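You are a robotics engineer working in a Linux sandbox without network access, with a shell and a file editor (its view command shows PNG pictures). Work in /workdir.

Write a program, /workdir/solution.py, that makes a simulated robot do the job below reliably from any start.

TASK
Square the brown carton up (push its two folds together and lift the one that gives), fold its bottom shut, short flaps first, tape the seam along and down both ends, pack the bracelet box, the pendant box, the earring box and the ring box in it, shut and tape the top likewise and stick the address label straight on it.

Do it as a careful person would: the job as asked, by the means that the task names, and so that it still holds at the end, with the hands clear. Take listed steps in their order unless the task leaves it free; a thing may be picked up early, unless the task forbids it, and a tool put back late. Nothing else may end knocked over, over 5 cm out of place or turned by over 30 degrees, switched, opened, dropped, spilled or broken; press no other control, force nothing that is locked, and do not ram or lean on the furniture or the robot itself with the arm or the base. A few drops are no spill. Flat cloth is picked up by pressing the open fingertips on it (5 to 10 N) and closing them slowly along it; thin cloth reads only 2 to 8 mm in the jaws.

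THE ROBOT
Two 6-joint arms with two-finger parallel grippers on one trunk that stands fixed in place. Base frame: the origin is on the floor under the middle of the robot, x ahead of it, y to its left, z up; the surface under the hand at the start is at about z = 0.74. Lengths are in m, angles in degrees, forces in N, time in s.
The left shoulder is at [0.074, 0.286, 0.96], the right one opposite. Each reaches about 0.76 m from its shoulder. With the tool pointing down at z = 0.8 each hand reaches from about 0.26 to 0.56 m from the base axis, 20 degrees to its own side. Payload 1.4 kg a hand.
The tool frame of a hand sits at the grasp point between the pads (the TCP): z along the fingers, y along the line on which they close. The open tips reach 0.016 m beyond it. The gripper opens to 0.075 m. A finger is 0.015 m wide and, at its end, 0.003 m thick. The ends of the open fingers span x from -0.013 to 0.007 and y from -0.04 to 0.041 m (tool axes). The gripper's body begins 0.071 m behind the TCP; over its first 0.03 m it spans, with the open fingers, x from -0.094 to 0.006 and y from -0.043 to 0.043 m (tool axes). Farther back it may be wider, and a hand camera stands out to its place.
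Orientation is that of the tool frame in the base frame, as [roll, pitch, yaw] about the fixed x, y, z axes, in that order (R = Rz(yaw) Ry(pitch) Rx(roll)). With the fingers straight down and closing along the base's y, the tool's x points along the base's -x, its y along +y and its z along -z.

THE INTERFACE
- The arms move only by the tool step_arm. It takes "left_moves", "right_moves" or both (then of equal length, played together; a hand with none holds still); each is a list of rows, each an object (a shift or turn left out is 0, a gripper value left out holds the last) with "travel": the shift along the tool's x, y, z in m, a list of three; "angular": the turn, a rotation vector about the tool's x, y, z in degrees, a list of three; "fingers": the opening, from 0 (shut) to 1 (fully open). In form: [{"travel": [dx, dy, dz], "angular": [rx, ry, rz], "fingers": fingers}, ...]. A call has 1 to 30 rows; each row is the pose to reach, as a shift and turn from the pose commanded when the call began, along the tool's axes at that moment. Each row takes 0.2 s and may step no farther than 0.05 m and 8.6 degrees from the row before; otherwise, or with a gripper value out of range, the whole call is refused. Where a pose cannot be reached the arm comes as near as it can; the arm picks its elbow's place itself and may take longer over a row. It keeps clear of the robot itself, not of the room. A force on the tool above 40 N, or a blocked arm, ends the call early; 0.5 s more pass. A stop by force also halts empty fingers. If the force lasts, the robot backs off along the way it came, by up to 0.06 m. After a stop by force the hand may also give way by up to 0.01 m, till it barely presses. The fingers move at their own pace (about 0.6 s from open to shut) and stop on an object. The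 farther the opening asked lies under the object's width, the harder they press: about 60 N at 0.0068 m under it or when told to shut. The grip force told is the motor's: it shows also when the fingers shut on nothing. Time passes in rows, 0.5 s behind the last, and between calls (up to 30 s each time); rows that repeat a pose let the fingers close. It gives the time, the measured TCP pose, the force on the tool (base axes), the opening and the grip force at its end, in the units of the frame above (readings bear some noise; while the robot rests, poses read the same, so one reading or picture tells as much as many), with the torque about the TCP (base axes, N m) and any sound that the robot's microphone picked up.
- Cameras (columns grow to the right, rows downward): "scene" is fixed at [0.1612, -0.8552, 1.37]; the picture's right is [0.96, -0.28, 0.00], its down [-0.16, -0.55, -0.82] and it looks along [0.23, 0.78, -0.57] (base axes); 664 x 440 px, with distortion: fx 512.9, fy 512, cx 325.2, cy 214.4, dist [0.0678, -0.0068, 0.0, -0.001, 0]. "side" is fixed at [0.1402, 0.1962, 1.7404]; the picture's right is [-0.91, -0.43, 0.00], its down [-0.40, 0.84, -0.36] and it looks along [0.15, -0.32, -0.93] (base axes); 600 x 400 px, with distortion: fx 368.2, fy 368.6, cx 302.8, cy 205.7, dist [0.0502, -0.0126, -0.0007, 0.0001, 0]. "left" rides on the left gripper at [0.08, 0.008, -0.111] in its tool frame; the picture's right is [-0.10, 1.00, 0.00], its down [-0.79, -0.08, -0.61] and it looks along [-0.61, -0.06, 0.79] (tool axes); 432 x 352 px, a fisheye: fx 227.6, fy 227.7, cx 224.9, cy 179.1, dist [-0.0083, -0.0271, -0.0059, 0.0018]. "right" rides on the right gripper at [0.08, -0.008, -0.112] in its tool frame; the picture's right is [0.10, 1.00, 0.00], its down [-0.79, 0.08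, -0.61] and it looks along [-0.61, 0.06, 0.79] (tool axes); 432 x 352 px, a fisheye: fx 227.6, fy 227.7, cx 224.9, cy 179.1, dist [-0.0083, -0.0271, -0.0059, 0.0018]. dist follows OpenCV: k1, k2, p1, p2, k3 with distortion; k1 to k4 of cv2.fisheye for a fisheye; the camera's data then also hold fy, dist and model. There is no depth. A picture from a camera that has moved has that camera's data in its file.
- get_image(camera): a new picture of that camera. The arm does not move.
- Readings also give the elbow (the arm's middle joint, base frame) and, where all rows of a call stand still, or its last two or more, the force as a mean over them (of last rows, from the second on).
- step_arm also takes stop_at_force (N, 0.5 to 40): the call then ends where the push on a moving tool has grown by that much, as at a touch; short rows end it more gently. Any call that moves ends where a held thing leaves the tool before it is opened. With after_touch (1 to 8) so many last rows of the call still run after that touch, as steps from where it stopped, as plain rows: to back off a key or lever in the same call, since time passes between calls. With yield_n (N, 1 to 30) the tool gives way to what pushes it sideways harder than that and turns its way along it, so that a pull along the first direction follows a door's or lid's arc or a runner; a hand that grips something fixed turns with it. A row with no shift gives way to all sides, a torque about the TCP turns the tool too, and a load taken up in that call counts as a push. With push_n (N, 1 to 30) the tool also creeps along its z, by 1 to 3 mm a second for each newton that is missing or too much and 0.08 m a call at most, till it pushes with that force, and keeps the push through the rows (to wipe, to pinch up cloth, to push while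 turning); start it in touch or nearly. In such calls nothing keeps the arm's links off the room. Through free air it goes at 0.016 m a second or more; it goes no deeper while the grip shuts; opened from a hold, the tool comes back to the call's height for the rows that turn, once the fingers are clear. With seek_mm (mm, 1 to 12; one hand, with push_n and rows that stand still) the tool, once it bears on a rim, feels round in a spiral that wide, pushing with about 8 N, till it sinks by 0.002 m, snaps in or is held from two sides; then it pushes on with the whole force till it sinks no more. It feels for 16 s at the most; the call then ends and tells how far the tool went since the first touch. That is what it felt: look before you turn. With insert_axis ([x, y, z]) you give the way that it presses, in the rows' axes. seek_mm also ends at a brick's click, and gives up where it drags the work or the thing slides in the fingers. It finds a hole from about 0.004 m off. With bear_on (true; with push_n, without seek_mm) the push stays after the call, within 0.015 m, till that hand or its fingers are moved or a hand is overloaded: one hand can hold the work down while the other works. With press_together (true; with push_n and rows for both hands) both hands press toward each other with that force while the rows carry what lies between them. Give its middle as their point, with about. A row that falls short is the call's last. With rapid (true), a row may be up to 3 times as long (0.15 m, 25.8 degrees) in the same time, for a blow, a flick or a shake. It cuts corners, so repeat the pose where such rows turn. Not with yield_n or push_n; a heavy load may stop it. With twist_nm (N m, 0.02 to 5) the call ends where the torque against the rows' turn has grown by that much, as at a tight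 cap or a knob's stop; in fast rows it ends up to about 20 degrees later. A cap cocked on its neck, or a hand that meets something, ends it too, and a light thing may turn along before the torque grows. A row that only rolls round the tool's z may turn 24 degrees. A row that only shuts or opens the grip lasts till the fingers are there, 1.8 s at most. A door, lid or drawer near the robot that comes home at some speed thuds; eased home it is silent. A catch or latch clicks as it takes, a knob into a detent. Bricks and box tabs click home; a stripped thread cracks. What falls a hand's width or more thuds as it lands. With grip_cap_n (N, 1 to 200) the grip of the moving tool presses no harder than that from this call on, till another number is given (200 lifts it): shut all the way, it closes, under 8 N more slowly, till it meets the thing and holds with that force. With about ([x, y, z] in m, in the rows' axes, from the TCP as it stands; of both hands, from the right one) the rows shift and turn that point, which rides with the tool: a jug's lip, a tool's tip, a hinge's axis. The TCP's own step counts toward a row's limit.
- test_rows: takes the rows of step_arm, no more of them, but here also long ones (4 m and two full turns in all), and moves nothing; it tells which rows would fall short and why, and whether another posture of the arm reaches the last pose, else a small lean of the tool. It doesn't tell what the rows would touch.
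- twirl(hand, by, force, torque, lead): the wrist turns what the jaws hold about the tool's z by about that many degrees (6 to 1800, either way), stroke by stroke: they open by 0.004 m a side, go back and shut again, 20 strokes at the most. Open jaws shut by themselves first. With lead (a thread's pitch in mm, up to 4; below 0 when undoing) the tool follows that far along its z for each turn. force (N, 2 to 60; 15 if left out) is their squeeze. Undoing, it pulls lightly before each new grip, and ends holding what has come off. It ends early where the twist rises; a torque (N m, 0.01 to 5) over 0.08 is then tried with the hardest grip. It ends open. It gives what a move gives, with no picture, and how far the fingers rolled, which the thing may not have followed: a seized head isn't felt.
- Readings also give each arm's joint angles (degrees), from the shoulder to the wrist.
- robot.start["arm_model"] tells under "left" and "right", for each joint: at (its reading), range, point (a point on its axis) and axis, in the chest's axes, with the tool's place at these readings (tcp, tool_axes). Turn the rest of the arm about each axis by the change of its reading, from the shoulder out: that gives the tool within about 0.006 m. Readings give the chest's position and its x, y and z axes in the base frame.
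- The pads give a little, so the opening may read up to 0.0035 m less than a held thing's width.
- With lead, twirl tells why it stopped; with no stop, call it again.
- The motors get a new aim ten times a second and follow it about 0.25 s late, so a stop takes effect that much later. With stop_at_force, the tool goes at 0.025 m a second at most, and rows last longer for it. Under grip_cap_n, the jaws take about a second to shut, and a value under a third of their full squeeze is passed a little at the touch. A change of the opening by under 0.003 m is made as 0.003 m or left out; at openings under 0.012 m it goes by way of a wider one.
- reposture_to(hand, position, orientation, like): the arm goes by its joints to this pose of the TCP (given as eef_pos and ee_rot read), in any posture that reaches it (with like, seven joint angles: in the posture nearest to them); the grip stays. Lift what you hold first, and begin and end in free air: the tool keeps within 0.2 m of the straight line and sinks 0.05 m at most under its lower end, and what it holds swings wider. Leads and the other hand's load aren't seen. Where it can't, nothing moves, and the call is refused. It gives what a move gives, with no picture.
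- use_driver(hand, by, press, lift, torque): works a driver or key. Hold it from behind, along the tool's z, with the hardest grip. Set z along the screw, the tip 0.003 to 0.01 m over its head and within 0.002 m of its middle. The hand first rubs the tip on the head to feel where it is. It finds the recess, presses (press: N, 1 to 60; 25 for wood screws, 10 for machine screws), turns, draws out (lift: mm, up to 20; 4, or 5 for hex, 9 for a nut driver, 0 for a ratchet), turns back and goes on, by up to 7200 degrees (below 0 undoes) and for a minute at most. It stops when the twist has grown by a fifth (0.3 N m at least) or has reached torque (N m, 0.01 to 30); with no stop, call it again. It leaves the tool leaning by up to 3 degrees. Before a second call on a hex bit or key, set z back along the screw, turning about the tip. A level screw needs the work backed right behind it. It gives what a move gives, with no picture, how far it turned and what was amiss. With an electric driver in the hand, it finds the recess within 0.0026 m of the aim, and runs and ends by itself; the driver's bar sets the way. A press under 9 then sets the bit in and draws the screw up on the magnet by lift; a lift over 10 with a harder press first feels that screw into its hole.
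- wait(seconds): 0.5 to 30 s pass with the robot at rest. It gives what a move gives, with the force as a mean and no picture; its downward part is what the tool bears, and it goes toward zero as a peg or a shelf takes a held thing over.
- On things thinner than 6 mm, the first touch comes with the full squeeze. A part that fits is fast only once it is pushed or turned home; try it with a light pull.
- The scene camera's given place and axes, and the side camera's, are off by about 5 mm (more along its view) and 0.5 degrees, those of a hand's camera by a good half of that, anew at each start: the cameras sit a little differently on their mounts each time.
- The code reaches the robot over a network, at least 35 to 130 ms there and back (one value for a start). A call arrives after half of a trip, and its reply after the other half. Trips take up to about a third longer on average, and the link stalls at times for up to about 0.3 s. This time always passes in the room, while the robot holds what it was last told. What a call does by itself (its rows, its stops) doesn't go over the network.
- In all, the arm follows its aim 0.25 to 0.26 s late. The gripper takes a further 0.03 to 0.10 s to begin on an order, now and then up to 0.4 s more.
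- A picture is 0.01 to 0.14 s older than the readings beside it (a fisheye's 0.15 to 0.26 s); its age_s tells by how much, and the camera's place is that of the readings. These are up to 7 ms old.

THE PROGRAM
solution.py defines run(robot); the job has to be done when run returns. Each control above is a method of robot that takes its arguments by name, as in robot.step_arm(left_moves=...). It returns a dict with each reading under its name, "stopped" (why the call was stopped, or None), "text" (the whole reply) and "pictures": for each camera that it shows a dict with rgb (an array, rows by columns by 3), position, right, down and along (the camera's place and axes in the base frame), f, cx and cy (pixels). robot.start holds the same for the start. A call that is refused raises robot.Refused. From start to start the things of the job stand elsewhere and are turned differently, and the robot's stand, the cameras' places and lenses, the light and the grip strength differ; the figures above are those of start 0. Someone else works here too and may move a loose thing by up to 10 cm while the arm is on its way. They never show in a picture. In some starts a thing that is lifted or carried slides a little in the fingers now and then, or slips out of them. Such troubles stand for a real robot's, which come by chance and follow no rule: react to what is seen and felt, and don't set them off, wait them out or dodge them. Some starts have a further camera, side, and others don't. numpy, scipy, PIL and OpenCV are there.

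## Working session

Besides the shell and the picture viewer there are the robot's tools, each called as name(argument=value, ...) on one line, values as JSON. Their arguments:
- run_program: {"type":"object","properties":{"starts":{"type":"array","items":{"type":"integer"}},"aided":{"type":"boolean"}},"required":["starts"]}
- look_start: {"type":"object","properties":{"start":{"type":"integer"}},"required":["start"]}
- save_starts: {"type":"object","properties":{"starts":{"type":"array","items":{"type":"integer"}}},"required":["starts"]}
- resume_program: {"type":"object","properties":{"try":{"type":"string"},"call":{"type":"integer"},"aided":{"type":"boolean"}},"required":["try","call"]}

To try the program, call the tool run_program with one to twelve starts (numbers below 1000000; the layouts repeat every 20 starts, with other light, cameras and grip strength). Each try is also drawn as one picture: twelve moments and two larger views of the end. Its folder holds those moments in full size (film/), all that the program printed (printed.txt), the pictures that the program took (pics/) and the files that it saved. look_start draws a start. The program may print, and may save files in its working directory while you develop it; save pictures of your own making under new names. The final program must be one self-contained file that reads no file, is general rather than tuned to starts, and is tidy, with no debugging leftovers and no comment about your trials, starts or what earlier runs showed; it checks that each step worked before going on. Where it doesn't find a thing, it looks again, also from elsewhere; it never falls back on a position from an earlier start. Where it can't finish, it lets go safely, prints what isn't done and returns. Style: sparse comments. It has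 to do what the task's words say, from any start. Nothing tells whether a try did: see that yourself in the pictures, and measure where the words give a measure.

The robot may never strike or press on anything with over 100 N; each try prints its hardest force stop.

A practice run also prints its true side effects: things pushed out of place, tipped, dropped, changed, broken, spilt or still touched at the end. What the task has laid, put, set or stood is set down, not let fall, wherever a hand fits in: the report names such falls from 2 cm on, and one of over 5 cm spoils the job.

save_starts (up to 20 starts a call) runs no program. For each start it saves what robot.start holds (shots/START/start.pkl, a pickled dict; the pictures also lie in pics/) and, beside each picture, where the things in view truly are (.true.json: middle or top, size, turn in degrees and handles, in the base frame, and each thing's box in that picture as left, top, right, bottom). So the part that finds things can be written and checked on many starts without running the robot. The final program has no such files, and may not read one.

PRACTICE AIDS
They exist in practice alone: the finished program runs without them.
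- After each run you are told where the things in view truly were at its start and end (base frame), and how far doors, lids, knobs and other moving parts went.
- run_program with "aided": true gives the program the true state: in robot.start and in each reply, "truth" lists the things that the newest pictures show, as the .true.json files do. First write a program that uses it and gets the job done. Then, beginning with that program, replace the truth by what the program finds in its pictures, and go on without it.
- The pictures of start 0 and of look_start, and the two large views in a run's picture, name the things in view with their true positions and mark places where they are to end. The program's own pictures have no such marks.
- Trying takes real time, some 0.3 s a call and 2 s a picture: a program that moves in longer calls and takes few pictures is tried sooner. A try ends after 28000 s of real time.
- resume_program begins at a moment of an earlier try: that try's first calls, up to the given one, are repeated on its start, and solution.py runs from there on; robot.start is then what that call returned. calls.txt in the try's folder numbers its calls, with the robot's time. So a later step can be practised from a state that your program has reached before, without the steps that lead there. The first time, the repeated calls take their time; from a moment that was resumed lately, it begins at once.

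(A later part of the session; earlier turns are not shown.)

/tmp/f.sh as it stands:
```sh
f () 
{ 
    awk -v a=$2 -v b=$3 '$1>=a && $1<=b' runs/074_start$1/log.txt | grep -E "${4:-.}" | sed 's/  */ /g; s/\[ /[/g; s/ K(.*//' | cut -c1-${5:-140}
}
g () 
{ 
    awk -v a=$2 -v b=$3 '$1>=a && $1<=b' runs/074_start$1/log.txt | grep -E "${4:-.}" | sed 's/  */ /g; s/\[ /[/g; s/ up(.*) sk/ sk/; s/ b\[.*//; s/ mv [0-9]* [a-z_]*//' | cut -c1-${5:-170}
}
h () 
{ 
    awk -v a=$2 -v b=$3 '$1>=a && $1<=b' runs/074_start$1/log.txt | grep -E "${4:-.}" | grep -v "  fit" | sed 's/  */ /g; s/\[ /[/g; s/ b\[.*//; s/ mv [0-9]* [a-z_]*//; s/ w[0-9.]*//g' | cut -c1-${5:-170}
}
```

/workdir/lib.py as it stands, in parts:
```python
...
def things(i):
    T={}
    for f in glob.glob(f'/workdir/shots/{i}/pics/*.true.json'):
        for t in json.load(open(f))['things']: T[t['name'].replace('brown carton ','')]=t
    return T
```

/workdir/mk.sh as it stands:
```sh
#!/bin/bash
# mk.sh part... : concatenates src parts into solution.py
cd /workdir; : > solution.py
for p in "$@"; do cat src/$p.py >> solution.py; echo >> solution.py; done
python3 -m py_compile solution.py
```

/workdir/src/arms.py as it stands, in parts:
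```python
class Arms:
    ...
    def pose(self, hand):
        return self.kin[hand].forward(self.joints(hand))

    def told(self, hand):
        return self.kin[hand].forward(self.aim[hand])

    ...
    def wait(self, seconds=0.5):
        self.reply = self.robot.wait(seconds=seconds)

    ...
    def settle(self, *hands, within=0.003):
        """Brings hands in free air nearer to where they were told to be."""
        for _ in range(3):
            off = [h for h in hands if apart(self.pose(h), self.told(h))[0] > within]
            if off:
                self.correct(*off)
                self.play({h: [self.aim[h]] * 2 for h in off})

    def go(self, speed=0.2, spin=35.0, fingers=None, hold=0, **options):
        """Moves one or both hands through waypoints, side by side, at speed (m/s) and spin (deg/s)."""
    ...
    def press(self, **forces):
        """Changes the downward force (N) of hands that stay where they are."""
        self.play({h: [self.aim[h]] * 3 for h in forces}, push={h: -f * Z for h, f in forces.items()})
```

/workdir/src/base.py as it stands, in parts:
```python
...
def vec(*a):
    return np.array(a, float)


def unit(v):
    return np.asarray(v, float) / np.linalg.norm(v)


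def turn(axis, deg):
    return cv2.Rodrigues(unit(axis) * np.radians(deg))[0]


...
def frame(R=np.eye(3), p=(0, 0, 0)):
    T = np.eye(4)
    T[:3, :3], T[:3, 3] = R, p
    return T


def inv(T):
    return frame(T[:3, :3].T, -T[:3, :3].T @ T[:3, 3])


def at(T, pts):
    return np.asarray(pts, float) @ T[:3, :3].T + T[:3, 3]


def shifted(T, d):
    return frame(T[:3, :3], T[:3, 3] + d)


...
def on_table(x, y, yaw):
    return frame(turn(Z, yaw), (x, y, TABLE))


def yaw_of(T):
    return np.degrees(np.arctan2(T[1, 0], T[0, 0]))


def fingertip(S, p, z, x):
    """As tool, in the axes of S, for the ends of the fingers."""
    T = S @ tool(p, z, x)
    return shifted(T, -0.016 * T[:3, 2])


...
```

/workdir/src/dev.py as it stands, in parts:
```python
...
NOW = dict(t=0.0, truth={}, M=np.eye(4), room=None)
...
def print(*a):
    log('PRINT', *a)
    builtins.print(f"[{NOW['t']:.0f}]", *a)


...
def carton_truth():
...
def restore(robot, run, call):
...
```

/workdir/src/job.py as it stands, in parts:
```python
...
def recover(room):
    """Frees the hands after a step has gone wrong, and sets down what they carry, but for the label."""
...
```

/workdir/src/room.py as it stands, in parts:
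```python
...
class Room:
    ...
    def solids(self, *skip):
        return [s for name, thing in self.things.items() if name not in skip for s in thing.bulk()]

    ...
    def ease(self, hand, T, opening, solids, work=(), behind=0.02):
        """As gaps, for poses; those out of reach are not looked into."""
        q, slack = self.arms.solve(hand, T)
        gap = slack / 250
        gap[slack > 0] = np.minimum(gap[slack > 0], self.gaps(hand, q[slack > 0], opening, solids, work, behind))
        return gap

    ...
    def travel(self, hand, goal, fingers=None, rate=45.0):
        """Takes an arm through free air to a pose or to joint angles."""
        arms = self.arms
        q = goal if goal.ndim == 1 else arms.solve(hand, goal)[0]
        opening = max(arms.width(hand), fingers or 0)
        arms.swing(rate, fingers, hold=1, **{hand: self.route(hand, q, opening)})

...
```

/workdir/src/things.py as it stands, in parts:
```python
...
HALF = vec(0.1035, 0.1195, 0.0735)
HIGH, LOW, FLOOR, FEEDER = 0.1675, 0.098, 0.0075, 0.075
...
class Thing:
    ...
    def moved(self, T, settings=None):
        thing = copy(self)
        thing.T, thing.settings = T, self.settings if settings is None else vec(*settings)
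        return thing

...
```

View /workdir/v/a.png

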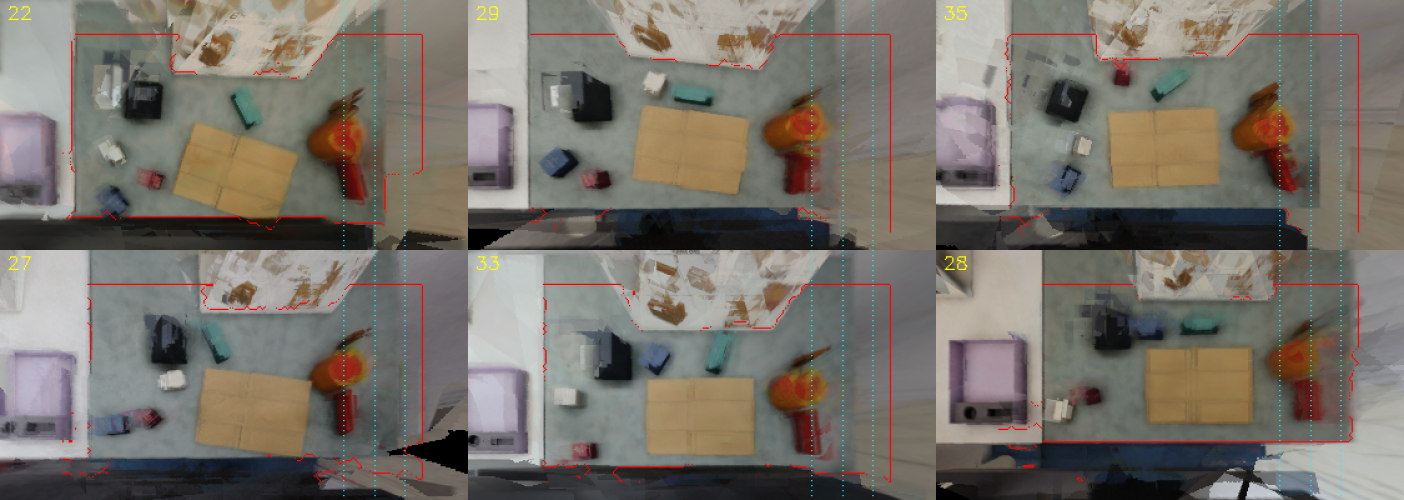

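```bash
cd /workdir; sed -i 's/074_start/076_start/' /tmp/f.sh; source /tmp/f.sh; echo 21; f 21 85 260 "see |TIGHT|PRINT" 105 | grep -v "^[0-9]* see [a-z_]* \(pend\|ring\|brac\)" | head -24; echo 20;  f 20 55 100 "fit .*tape" 110 | sed 's/ fit [a-z]* tape//' | head -6; f 20 180 300 "see .* cart|TIGHT|PRINT" 105; echo 30; f 30 55 85 "see |TIGHT|PRINT" 105; echo 26; f 26 50 60 "fit.*tape|TIGHT" 105 | tail -3
```

```text
21
98 see drag cart Ly(479,-95) -118 [2] s0.97 c0.87 d1.4 ERR(3,1) 0.1
107 see make_room cart Ly(487,-116) -118 [2] s0.96 c0.92 d2.0 ERR(1,4) 0.4
137 see clear earr Bo(677,-4) 60 s0.96 c0.70 d1.8 ERR(-6,-1) 0.6 z0.754 tilt0
147 see drag cart Ly(487,-112) -118 [2] s0.96 c0.86 d1.8 ERR(2,-1) 0.2
156 see make_room cart Ly(494,-120) -118 [2] s0.96 c0.91 d2.2 ERR(2,2) 0.3
187 see clear earr Bo(675,-4) 60 s0.97 c0.77 d1.7 ERR(-5,-1) 0.4 z0.754 tilt0
198 see drag cart Ly(496,-119) -118 [2] s0.95 c0.86 d1.7 ERR(-1,2) 0.2
207 see make_room cart Ly(495,-120) -118 [2] s0.96 c0.91 d2.2 ERR(2,2) 0.3
239 see clear earr Bo(675,-3) 60 s0.97 c0.80 d1.7 ERR(-4,-1) 0.6 z0.754 tilt0
249 see drag cart Ly(494,-118) -118 [2] s0.96 c0.86 d1.8 ERR(2,-0) 0.2
257 PRINT square: the carton does not come to where it can be squared
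20
60 Gu(387,-500) 9 s0.51 c0.96 d1.5 ERR(-4,-4) -0.4 z0.769 tilt0
60 Gu(368,-505) 9 s0.45 c0.82 d1.8 ERR(14,2) -0.5 z0.769 tilt0
60 Gu(238,-562) -171 s0.37 c0.62 d2.1 ERR(144,59) -0.7 z0.769 tilt0
60 Gu(293,-516) 13 s0.27 c0.41 d2.0 ERR(89,13) -4.6 z0.769 tilt0
97 Gu(387,-497) 9 s0.45 c0.96 d1.2 ERR(-5,-6) -1.1 z0.769 tilt0
97 Gu(361,-508) 8 s0.39 c0.74 d1.4 ERR(21,4) 0.0 z0.769 tilt0
214 see drag cart Ly(318,-173) -83 [2] s0.95 c0.86 d1.7 ERR(2,1) 0.5
225 see make_room cart Ly(455,-126) -94 [3] s0.96 c0.94 d2.2 ERR(1,0) 0.7
230 see drag cart Ly(457,-127) -94 [2] s0.96 c0.87 d1.8 ERR(-1,1) 0.7
239 see make_room cart Ly(462,-129) -97 [3] s0.96 c0.94 d2.2 ERR(1,1) 0.8
246 see drag cart Ly(463,-128) -97 [2] s0.94 c0.87 d1.8 ERR(0,-1) 0.7
254 see make_room cart Ly(462,-130) -97 [3] s0.96 c0.94 d2.2 ERR(1,1) 0.8
259 see drag cart Ly(465,-129) -97 [2] s0.94 c0.87 d1.8 ERR(-2,0) 0.7
267 PRINT square: the carton does not come to where it can be squared
282 see square cart Ly(462,-132) -97 [2] s0.97 c0.94 d2.3 ERR(1,3) 0.6
282 see make_room cart Ly(462,-132) -97 [2] s0.97 c0.94 d2.3 ERR(1,3) 0.6
295 see drag cart Ly(462,-128) -97 [2] s0.94 c0.87 d1.8 ERR(1,-1) 0.6
30
67 see take_gun tape Gu(433,-561) 17 s0.83 c0.88 d1.9 ERR(-8,3) -0.7 z0.769 tilt0
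80 see move_gun tape Gu(368,-556) 17 s0.85 c0.88 d1.8 ERR(-3,2) -0.2 z0.769 tilt0
83 see square cart Ly(344,-161) -94 [3] s0.88 c0.89 d3.0 ERR(1,8) 0.2
83 see make_room cart Ly(344,-161) -94 [3] s0.88 c0.89 d3.0 ERR(1,8) 0.2
83 TIGHT square the carton -5
83 PRINT square: there is no room to square the carton
26
59 fit scsilelele tape Gu(442,-379) 165 s0.17 c0.53 d1.7
59 fit scsilelele tape Gu(350,-421) -175 s0.34 c0.57 d2.8
59 TIGHT move the tape gun -7
```

```bash
cd /workdir; source /tmp/f.sh; echo 37; h 37 476 492 "shut_long|TEXT" 150; h 37 757 780 "mv.*tip_over|see" 130; echo 20; g 20 760 832 "down_and_cut|TEXT" 120 | cut -c1-110 | tail -24
```

```text
37
483 l(393,-138,274) lag(-2,-0,-0) 0.1d F[-7,10,-4] K(428,-167,119) yaw-40 up(0,-90) sk87
483 see shut_long_flaps cart St(431,-173) -40 [87, 38, 87, 32, 88] s0.79 c0.85 d1.6 ERR(-3,6) -0.0 K(428,-167,119) yaw-40 up(0,-90) sk87
485 l(396,-143,259) lag(-1,1,-1) 0.3d F[2,0,4] K(428,-167,119) yaw-40 up(0,-90) sk87
486 l(397,-146,224) lag(0,-2,5) 0.6d F[7,-10,4] K(428,-168,119) yaw-40 up(0,-90) sk87
488 l(398,-154,213) lag(2,-10,8) 2.8d F[1,0,8] K(429,-168,119) yaw-40 up(0,-90) sk87
489 l(401,-163,200) lag(4,-19,18) 5.8d F[-1,-1,15] K(441,-169,119) yaw-40 up(0,-90) sk88
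490 TEXT 301 stopped in row 2 (left hand): the armas blocked (hand on something outside); the commanded pose is now the measured one
490 l(402,-166,202) lag(0,0,0) 0.0d F[-1,1,2] K(440,-171,119) yaw-41 up(0,-90) sk88
757 see tape cart St(443,-172) -40 [87, 87, 90, 89, 90] s0.92 c0.90 d2.4 ERR(-1,2) 0.3 K(442,-170,119) yaw-40 up(0,-90) sk87
761 r(404,-217,206) lag(-2,-1,-3) 0.8d F[1,-2,3] K(442,-170,119) yaw-40 up(0,-90) sk87
762 r(406,-215,212) lag(-0,0,3) 0.7d F[6,-2,2] K(442,-170,119) yaw-40 up(0,-90) sk87
763 r(409,-217,208) lag(2,-1,-1) 0.7d F[-6,-1,-3] K(442,-170,119) yaw-40 up(0,-90) sk87
763 see tip_over cart St(442,-170) -40 [88, 84, 90, 87, 90] s0.92 c0.90 d1.3 ERR(1,-1) -0.1 K(442,-170,119) yaw-40 up(0,-90) sk87
765 r(405,-214,192) lag(-0,-1,-2) 0.4d F[0,-1,4] K(442,-170,119) yaw-40 up(0,-90) sk87
766 r(413,-209,182) lag(7,4,3) 2.7d F[0,0,11] K(444,-169,119) yaw-40 up(-0,-90) sk87
768 r(389,-233,181) lag(3,3,0) 1.2d F[5,1,5] K(441,-171,121) yaw-40 up(0,-89) sk87
769 r(369,-257,178) lag(1,2,-0) 0.8d F[6,-1,6] K(426,-190,132) yaw-40 up(-0,-78) sk87
770 r(352,-278,171) lag(1,1,-0) 0.2d F[6,-2,4] K(411,-208,138) yaw-40 up(0,-68) sk87
772 r(335,-291,161) lag(-4,2,-3) 0.8d F[4,1,1] K(403,-217,140) yaw-41 up(-0,-62) sk87
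773 r(329,-301,150) lag(-2,2,-6) 1.5d F[2,2,4] K(468,-141,119) yaw-41 up(0,-90) sk87
774 r(329,-300,133) lag(-4,0,-3) 1.1d F[-1,-2,3] K(468,-141,119) yaw-41 up(0,-90) sk87
775 r(326,-303,103) lag(-4,1,-3) 1.1d F[1,2,4] K(468,-141,119) yaw-41 up(0,-90) sk87
777 r(307,-337,134) lag(3,-2,3) 0.9d F[1,2,-5] K(468,-141,119) yaw-41 up(0,-90) sk87
780 r(347,-401,430) lag(-2,-0,7) 1.6d F[0,-1,-4] K(469,-141,119) yaw-41 up(0,-90) sk87
780 see tip_over cart St(470,-142) -41 [87, 85, 90, 88, 90] s0.92 c0.89 d2.5 ERR(-1,2) 0.4 K(469,-141,119) yaw-41 up(0,-90) sk87
20
760 TEXT 506 heard: rip
762 TEXT 508 heard: rip
764 TEXT 509 heard: rip
766 TEXT 511 heard: rip
769 TEXT 513 heard: rip
770 TEXT 514 heard: rip
775 TEXT 517 heard: rip
776 TEXT 518 heard: rip
783 r(236,-16,307) lag(0,0,1) 1.4d F[-4,2,0] w21.7 K(404,-177,119) yaw-40 sk87
784 r(237,-18,305) lag(4,-3,2) 2.5d F[-2,2,0] w21.7 K(406,-181,119) yaw-39 sk87
785 r(238,-20,296) lag(5,-5,4) 3.3d F[-3,2,1] w21.7 K(406,-181,119) yaw-39 sk87
787 r(238,-19,286) lag(4,-5,4) 3.4d F[-4,2,1] w21.7 K(406,-181,119) yaw-39 sk87
788 r(237,-19,275) lag(3,-5,3) 3.3d F[-5,3,1] w21.7 K(406,-181,119) yaw-39 sk87
789 r(238,-18,267) lag(3,-5,3) 2.9d F[-6,2,0] w21.7 K(406,-181,119) yaw-39 sk87
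790 r(238,-18,261) lag(3,-5,5) 2.7d F[-6,3,0] w21.7 K(406,-181,119) yaw-39 sk87
793 TEXT 531 heard: snap
793 r(256,-35,279) lag(4,-6,6) 3.0d F[-4,4,-10] w21.7 K(407,-182,119) yaw-39 sk87
794 r(265,-47,282) lag(-3,-2,-0) 1.1d F[-1,0,-11] w21.7 K(407,-182,119) yaw-39 sk87
796 r(255,-36,283) lag(-2,-2,-4) 1.3d F[1,-6,-8] w21.7 K(407,-182,119) yaw-39 sk87
797 r(246,-25,293) lag(-0,-1,-4) 1.2d F[1,-6,-10] w21.7 K(407,-182,119) yaw-39 sk87
798 r(229,-12,316) lag(-2,-1,-3) 0.7d F[2,-6,-10] w21.7 K(407,-182,119) yaw-39 sk87
800 r(221,-6,349) lag(-1,-1,-1) 0.7d F[2,-6,-10] w21.7 K(407,-182,119) yaw-39 sk87
```

```bash
cd /workdir; source /tmp/f.sh; fl(){ awk -v a=$2 -v b=$3 '$1>=a && $1<=b' runs/076_start$1/log.txt | grep -E "$4" | sed 's/  */ /g; s/ mv [0-9]* [a-z_]*//; s/ F\[.*\] w/ w/; s/ yaw.* b\[/ b[/; s/ t\[.*//' | cut -c1-120; }; fl 37 484 491 "mv.*shut_long"; fl 37 560 568 "mv.*shut_long" | tail -3; fl 37 625 660 "mv.*shut_long" | tail -4; echo; fl 20 660 720 "mv.*shut_long" | tail -4; grep -h "gun truly\| grip " runs/076_start{20,37}/log.txt | cut -c1-90; for r in 074_start{3,4,6,13,17} 076_start{20,37}; do echo -n "$r: "; awk '/TEXT/{s=$0} /  mv /{if($4=="down_and_cut"){ printf "%s", (s~/rip/?"r":"") (s~/snap/?"S":"") "."; d=1} else if(d){printf " | "; d=0}; s=""}' runs/$r/log.txt; echo; done; h 37 795 840 "mv.*tip_over" 130 | sed 's/ yaw-[0-9]*//; s/ sk.*//' | awk 'NR>2' | cut -c1-90 | head -9
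```

```text
485 l(396,-143,259) lag(-1,1,-1) 0.3d w75.0 K(428,-167,119) b[38,90,37,88]
486 l(397,-146,224) lag(0,-2,5) 0.6d w75.0 K(428,-168,119) b[39,90,51,88]
488 l(398,-154,213) lag(2,-10,8) 2.8d w50.4 K(429,-168,119) b[55,90,68,89]
489 l(401,-163,200) lag(4,-19,18) 5.8d w31.8 K(441,-169,119) b[65,90,40,89]
490 l(402,-166,202) lag(0,0,0) 0.0d w31.0 K(440,-171,119) b[70,90,40,89]
564 l(414,-146,213) lag(3,-8,9) 2.6d w50.2 K(444,-166,119) b[57,90,65,89]
565 l(420,-156,194) lag(9,-17,12) 5.3d w30.2 K(445,-165,119) b[80,90,83,89]
567 l(429,-161,194) lag(0,0,0) 0.0d w30.2 K(445,-165,119) b[84,90,85,90]
637 l(411,-137,223) lag(1,-0,3) 0.7d w75.0 K(441,-163,119) b[45,90,49,88]
638 l(414,-143,211) lag(3,-7,7) 2.4d w50.2 K(440,-166,119) b[62,90,66,89]
640 l(415,-142,187) lag(4,-6,5) 2.4d w29.8 K(439,-166,119) b[90,90,90,90]
640 l(416,-143,186) lag(5,-7,4) 2.1d w29.8 K(439,-166,119) b[90,90,90,90]

716 l(370,-147,226) lag(-1,-1,6) 0.9d w75.0 K(404,-174,119) b[39,88,42,88]
717 l(374,-151,211) lag(3,-5,5) 1.8d w48.3 K(405,-175,119) b[61,89,61,89]
718 l(375,-151,191) lag(4,-5,8) 2.0d w30.0 K(405,-175,119) b[82,90,82,89]
720 l(375,-152,181) lag(4,-6,-2) 1.8d w29.7 K(405,-175,119) b[90,90,90,90]
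182  grip put (-1,0,-2) [-0.  2.  0.]
203  grip put (0,0,0) [0. 0. 0.]
720  grip shut_long_flaps (2,-0,-11) [  0. -11.  -0.]
720  gun truly (-4,-5,24) 90
885  grip shut_long_flaps (4,0,-11) [  0. -10.   0.]
885  gun truly (-6,-4,23) 90
1047  grip shut_long_flaps (3,-0,-12) [  0. -11.   0.]
1047  gun truly (-5,-5,23) 90
116  grip put (1,-0,1) [-0. -0. -0.]
640  grip shut_long_flaps (0,0,0) [0. 0. 0.]
640  gun truly (-8,2,23) 90
074_start3: .r..r..r..S...... | 
074_start4: ...r.r...r....S.... | ...r....r.r...S.... | 
074_start6: .r..r..r..S...... | 
074_start13: .......S...... | .r..r..r..S...... | 
074_start17: r...r..r..S...... | 
076_start20: .......S...... | .......S...... | 
076_start37: .r..r..r..S...... | 
798 r(432,-185,191) lag(0,0,-3) 0.5d F[1,-1,3] K(469,-141,119) up(0,-90)
798 r(432,-184,199) lag(1,2,5) 1.1d F[7,2,1] K(469,-141,119) up(0,-90)
800 r(432,-188,190) lag(0,-2,-4) 0.6d F[0,1,2] K(469,-141,119) up(0,-90)
800 r(430,-186,195) lag(-1,0,1) 0.4d F[6,-1,0] K(469,-141,119) up(0,-90)
802 r(431,-184,182) lag(-0,2,3) 0.6d F[-2,-1,14] K(476,-136,119) up(-0,-90)
803 r(415,-206,181) lag(3,2,0) 1.0d F[6,1,5] K(469,-145,122) up(0,-88)
805 r(394,-229,178) lag(1,1,-1) 0.7d F[7,0,5] K(453,-163,133) up(0,-77)
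806 r(376,-248,170) lag(0,1,-2) 0.3d F[5,-1,4] K(438,-180,138) up(-0,-67)
808 r(358,-261,157) lag(-5,3,-6) 1.4d F[7,0,0] K(425,-192,140) up(0,-57)
```

```bash
cd /workdir; grep "== tip_over" runs/076_start37/log.txt | cut -c1-40; C=$(grep "== tip_over" runs/076_start37/log.txt | sed 's/.*call \([0-9]*\).*/\1/'); cat > src/x.py <<E
RESCUE = False


def true_standing():
    F, skew, f = carton_truth()
    K = NOW['M'] @ F @ frame(p=(0.07 * np.cos(np.radians(skew)), 0, 0.0035 + 0.07 * np.sin(np.radians(skew))))
    return K


def variant(room, lean, side, d, force, opening=0.055, yaw=0):
    arms = room.arms
    K = true_standing(); T = on_table(*K[:2, 3], yaw_of(K)); room.things['carton'] = room.things['carton'].moved(T)
    pivot, touch = T @ frame(p=(0, -HALF[2], 0)), vec(0, d, HIGH)
    R = turn(Z, yaw) @ turn(X, lean)
    spots = [touch + 0.02 * Z] + [turn(X, a) @ touch for a in (0, 4, 8, 12, 16, 20)]
    path = np.array([fingertip(pivot, p, R @ -Z, side * R @ turn(Z, 0) @ Y) for p in spots])
    gap = room.ease('right', path, opening, room.solids('carton')).min()
    out = f'V lean{lean} side{side} d{d} f{force} o{opening} gap{gap * 1e3:.0f}:'
    if gap > -0.004:
        room.travel('right', path[0], opening); arms.settle('right')
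        for i in (1, 2, 3, 4, 5, 6, 4, 2, 1):
            arms.go(right=path[i], speed=0.04, hold=1, push=dict(right=force * unit(pivot[:3, 3] - at(path[i], 0.016 * Z))))
            K = inv(pivot) @ true_standing(); tip = at(inv(pivot) @ arms.pose('right'), 0.016 * Z)
            up = K[:3, 1] * np.sign(K[2, 1]); tilt = np.degrees(np.arctan2(-up[1], up[2]))
            foot = K[:3, 3] - turn(X, tilt) @ vec(0, 0.0735, 0.1195)
            rel = turn(X, -tilt) @ (tip - foot)
            if len(out) < 190 and i in (1, 2, 3, 6): out += f' [{tilt:.0f}d foot{foot[1] * 1e3:.0f} d{rel[1] * 1e3:.0f} z{rel[2] * 1e3:.0f} F{arms.reply["right_ft_force"][2]:.0f}]'
        arms.press(right=0)
        arms.go(right=shifted(arms.told('right'), 0.04 * Z), speed=0.08, hold=1)
    print(out)


def run(robot):
    faulthandler.dump_traceback_later(1500, exit=True)
    room, step = restore(robot, '076_start37', $C)
    room.arms.wait()
    for v in ((45, 1, 0.028, 9), (45, 1, 0.028, 17), (45, 1, 0.016, 9), (30, 1, 0.028, 9), (20, 1, 0.028, 9), (45, -1, 0.028, 9), (30, -1, 0.028, 9),
              (45, 1, 0.028, 9, 0.0), (45, 1, 0.028, 4), (55, 1, 0.028, 9)):
        try:
            variant(room, *v)
        except Failed as e:
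            print(v, e); recover(room)
E
./mk.sh $(cat PARTS) dev x
```

```text
757 == tip_over  call 459 cpu 21 K(442,-
```

```bash
cd /workdir; ls; cat PARTS; wc -l src/*.py; cat src/x.py
```

```text
PARTS
__pycache__
an1.py
cal1.pkl
cal1.py
cal2.py
col.py
dall.sh
dry.py
last.sh
layouts.pkl
lib.py
log.sh
maps.py
mk.sh
off.py
pics
plan_cal.py
rep.sh
runs
shots
show.py
solution.py
src
src_old
start0
t.out
t.py
t2.py
v
base arms vision things seeing room bench survey boxes squaring turning folding taping labelling job
   185 src/arms.py
   259 src/base.py
   135 src/bench.py
   194 src/boxes.py
   235 src/dev.py
   131 src/folding.py
   123 src/job.py
    77 src/labelling.py
   136 src/room.py
   157 src/seeing.py
   146 src/squaring.py
    61 src/survey.py
   202 src/taping.py
   130 src/things.py
   102 src/turning.py
   150 src/vision.py
    42 src/x.py
  2465 total
RESCUE = False


def true_standing():
    F, skew, f = carton_truth()
    K = NOW['M'] @ F @ frame(p=(0.07 * np.cos(np.radians(skew)), 0, 0.0035 + 0.07 * np.sin(np.radians(skew))))
    return K


def variant(room, lean, side, d, force, opening=0.055, yaw=0):
    arms = room.arms
    K = true_standing(); T = on_table(*K[:2, 3], yaw_of(K)); room.things['carton'] = room.things['carton'].moved(T)
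    pivot, touch = T @ frame(p=(0, -HALF[2], 0)), vec(0, d, HIGH)
    R = turn(Z, yaw) @ turn(X, lean)
    spots = [touch + 0.02 * Z] + [turn(X, a) @ touch for a in (0, 4, 8, 12, 16, 20)]
    path = np.array([fingertip(pivot, p, R @ -Z, side * R @ turn(Z, 0) @ Y) for p in spots])
    gap = room.ease('right', path, opening, room.solids('carton')).min()
    out = f'V lean{lean} side{side} d{d} f{force} o{opening} gap{gap * 1e3:.0f}:'
    if gap > -0.004:
        room.travel('right', path[0], opening); arms.settle('right')
        for i in (1, 2, 3, 4, 5, 6, 4, 2, 1):
            arms.go(right=path[i], speed=0.04, hold=1, push=dict(right=force * unit(pivot[:3, 3] - at(path[i], 0.016 * Z))))
            K = inv(pivot) @ true_standing(); tip = at(inv(pivot) @ arms.pose('right'), 0.016 * Z)
            up = K[:3, 1] * np.sign(K[2, 1]); tilt = np.degrees(np.arctan2(-up[1], up[2]))
            foot = K[:3, 3] - turn(X, tilt) @ vec(0, 0.0735, 0.1195)
            rel = turn(X, -tilt) @ (tip - foot)
            if len(out) < 190 and i in (1, 2, 3, 6): out += f' [{tilt:.0f}d foot{foot[1] * 1e3:.0f} d{rel[1] * 1e3:.0f} z{rel[2] * 1e3:.0f} F{arms.reply["right_ft_force"][2]:.0f}]'
        arms.press(right=0)
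        arms.go(right=shifted(arms.told('right'), 0.04 * Z), speed=0.08, hold=1)
    print(out)


def run(robot):
    faulthandler.dump_traceback_later(1500, exit=True)
    room, step = restore(robot, '076_start37', 459)
    room.arms.wait()
    for v in ((45, 1, 0.028, 9), (45, 1, 0.028, 17), (45, 1, 0.016, 9), (30, 1, 0.028, 9), (20, 1, 0.028, 9), (45, -1, 0.028, 9), (30, -1, 0.028, 9),
              (45, 1, 0.028, 9, 0.0), (45, 1, 0.028, 4), (55, 1, 0.028, 9)):
        try:
            variant(room, *v)
        except Failed as e:
            print(v, e); recover(room)
```

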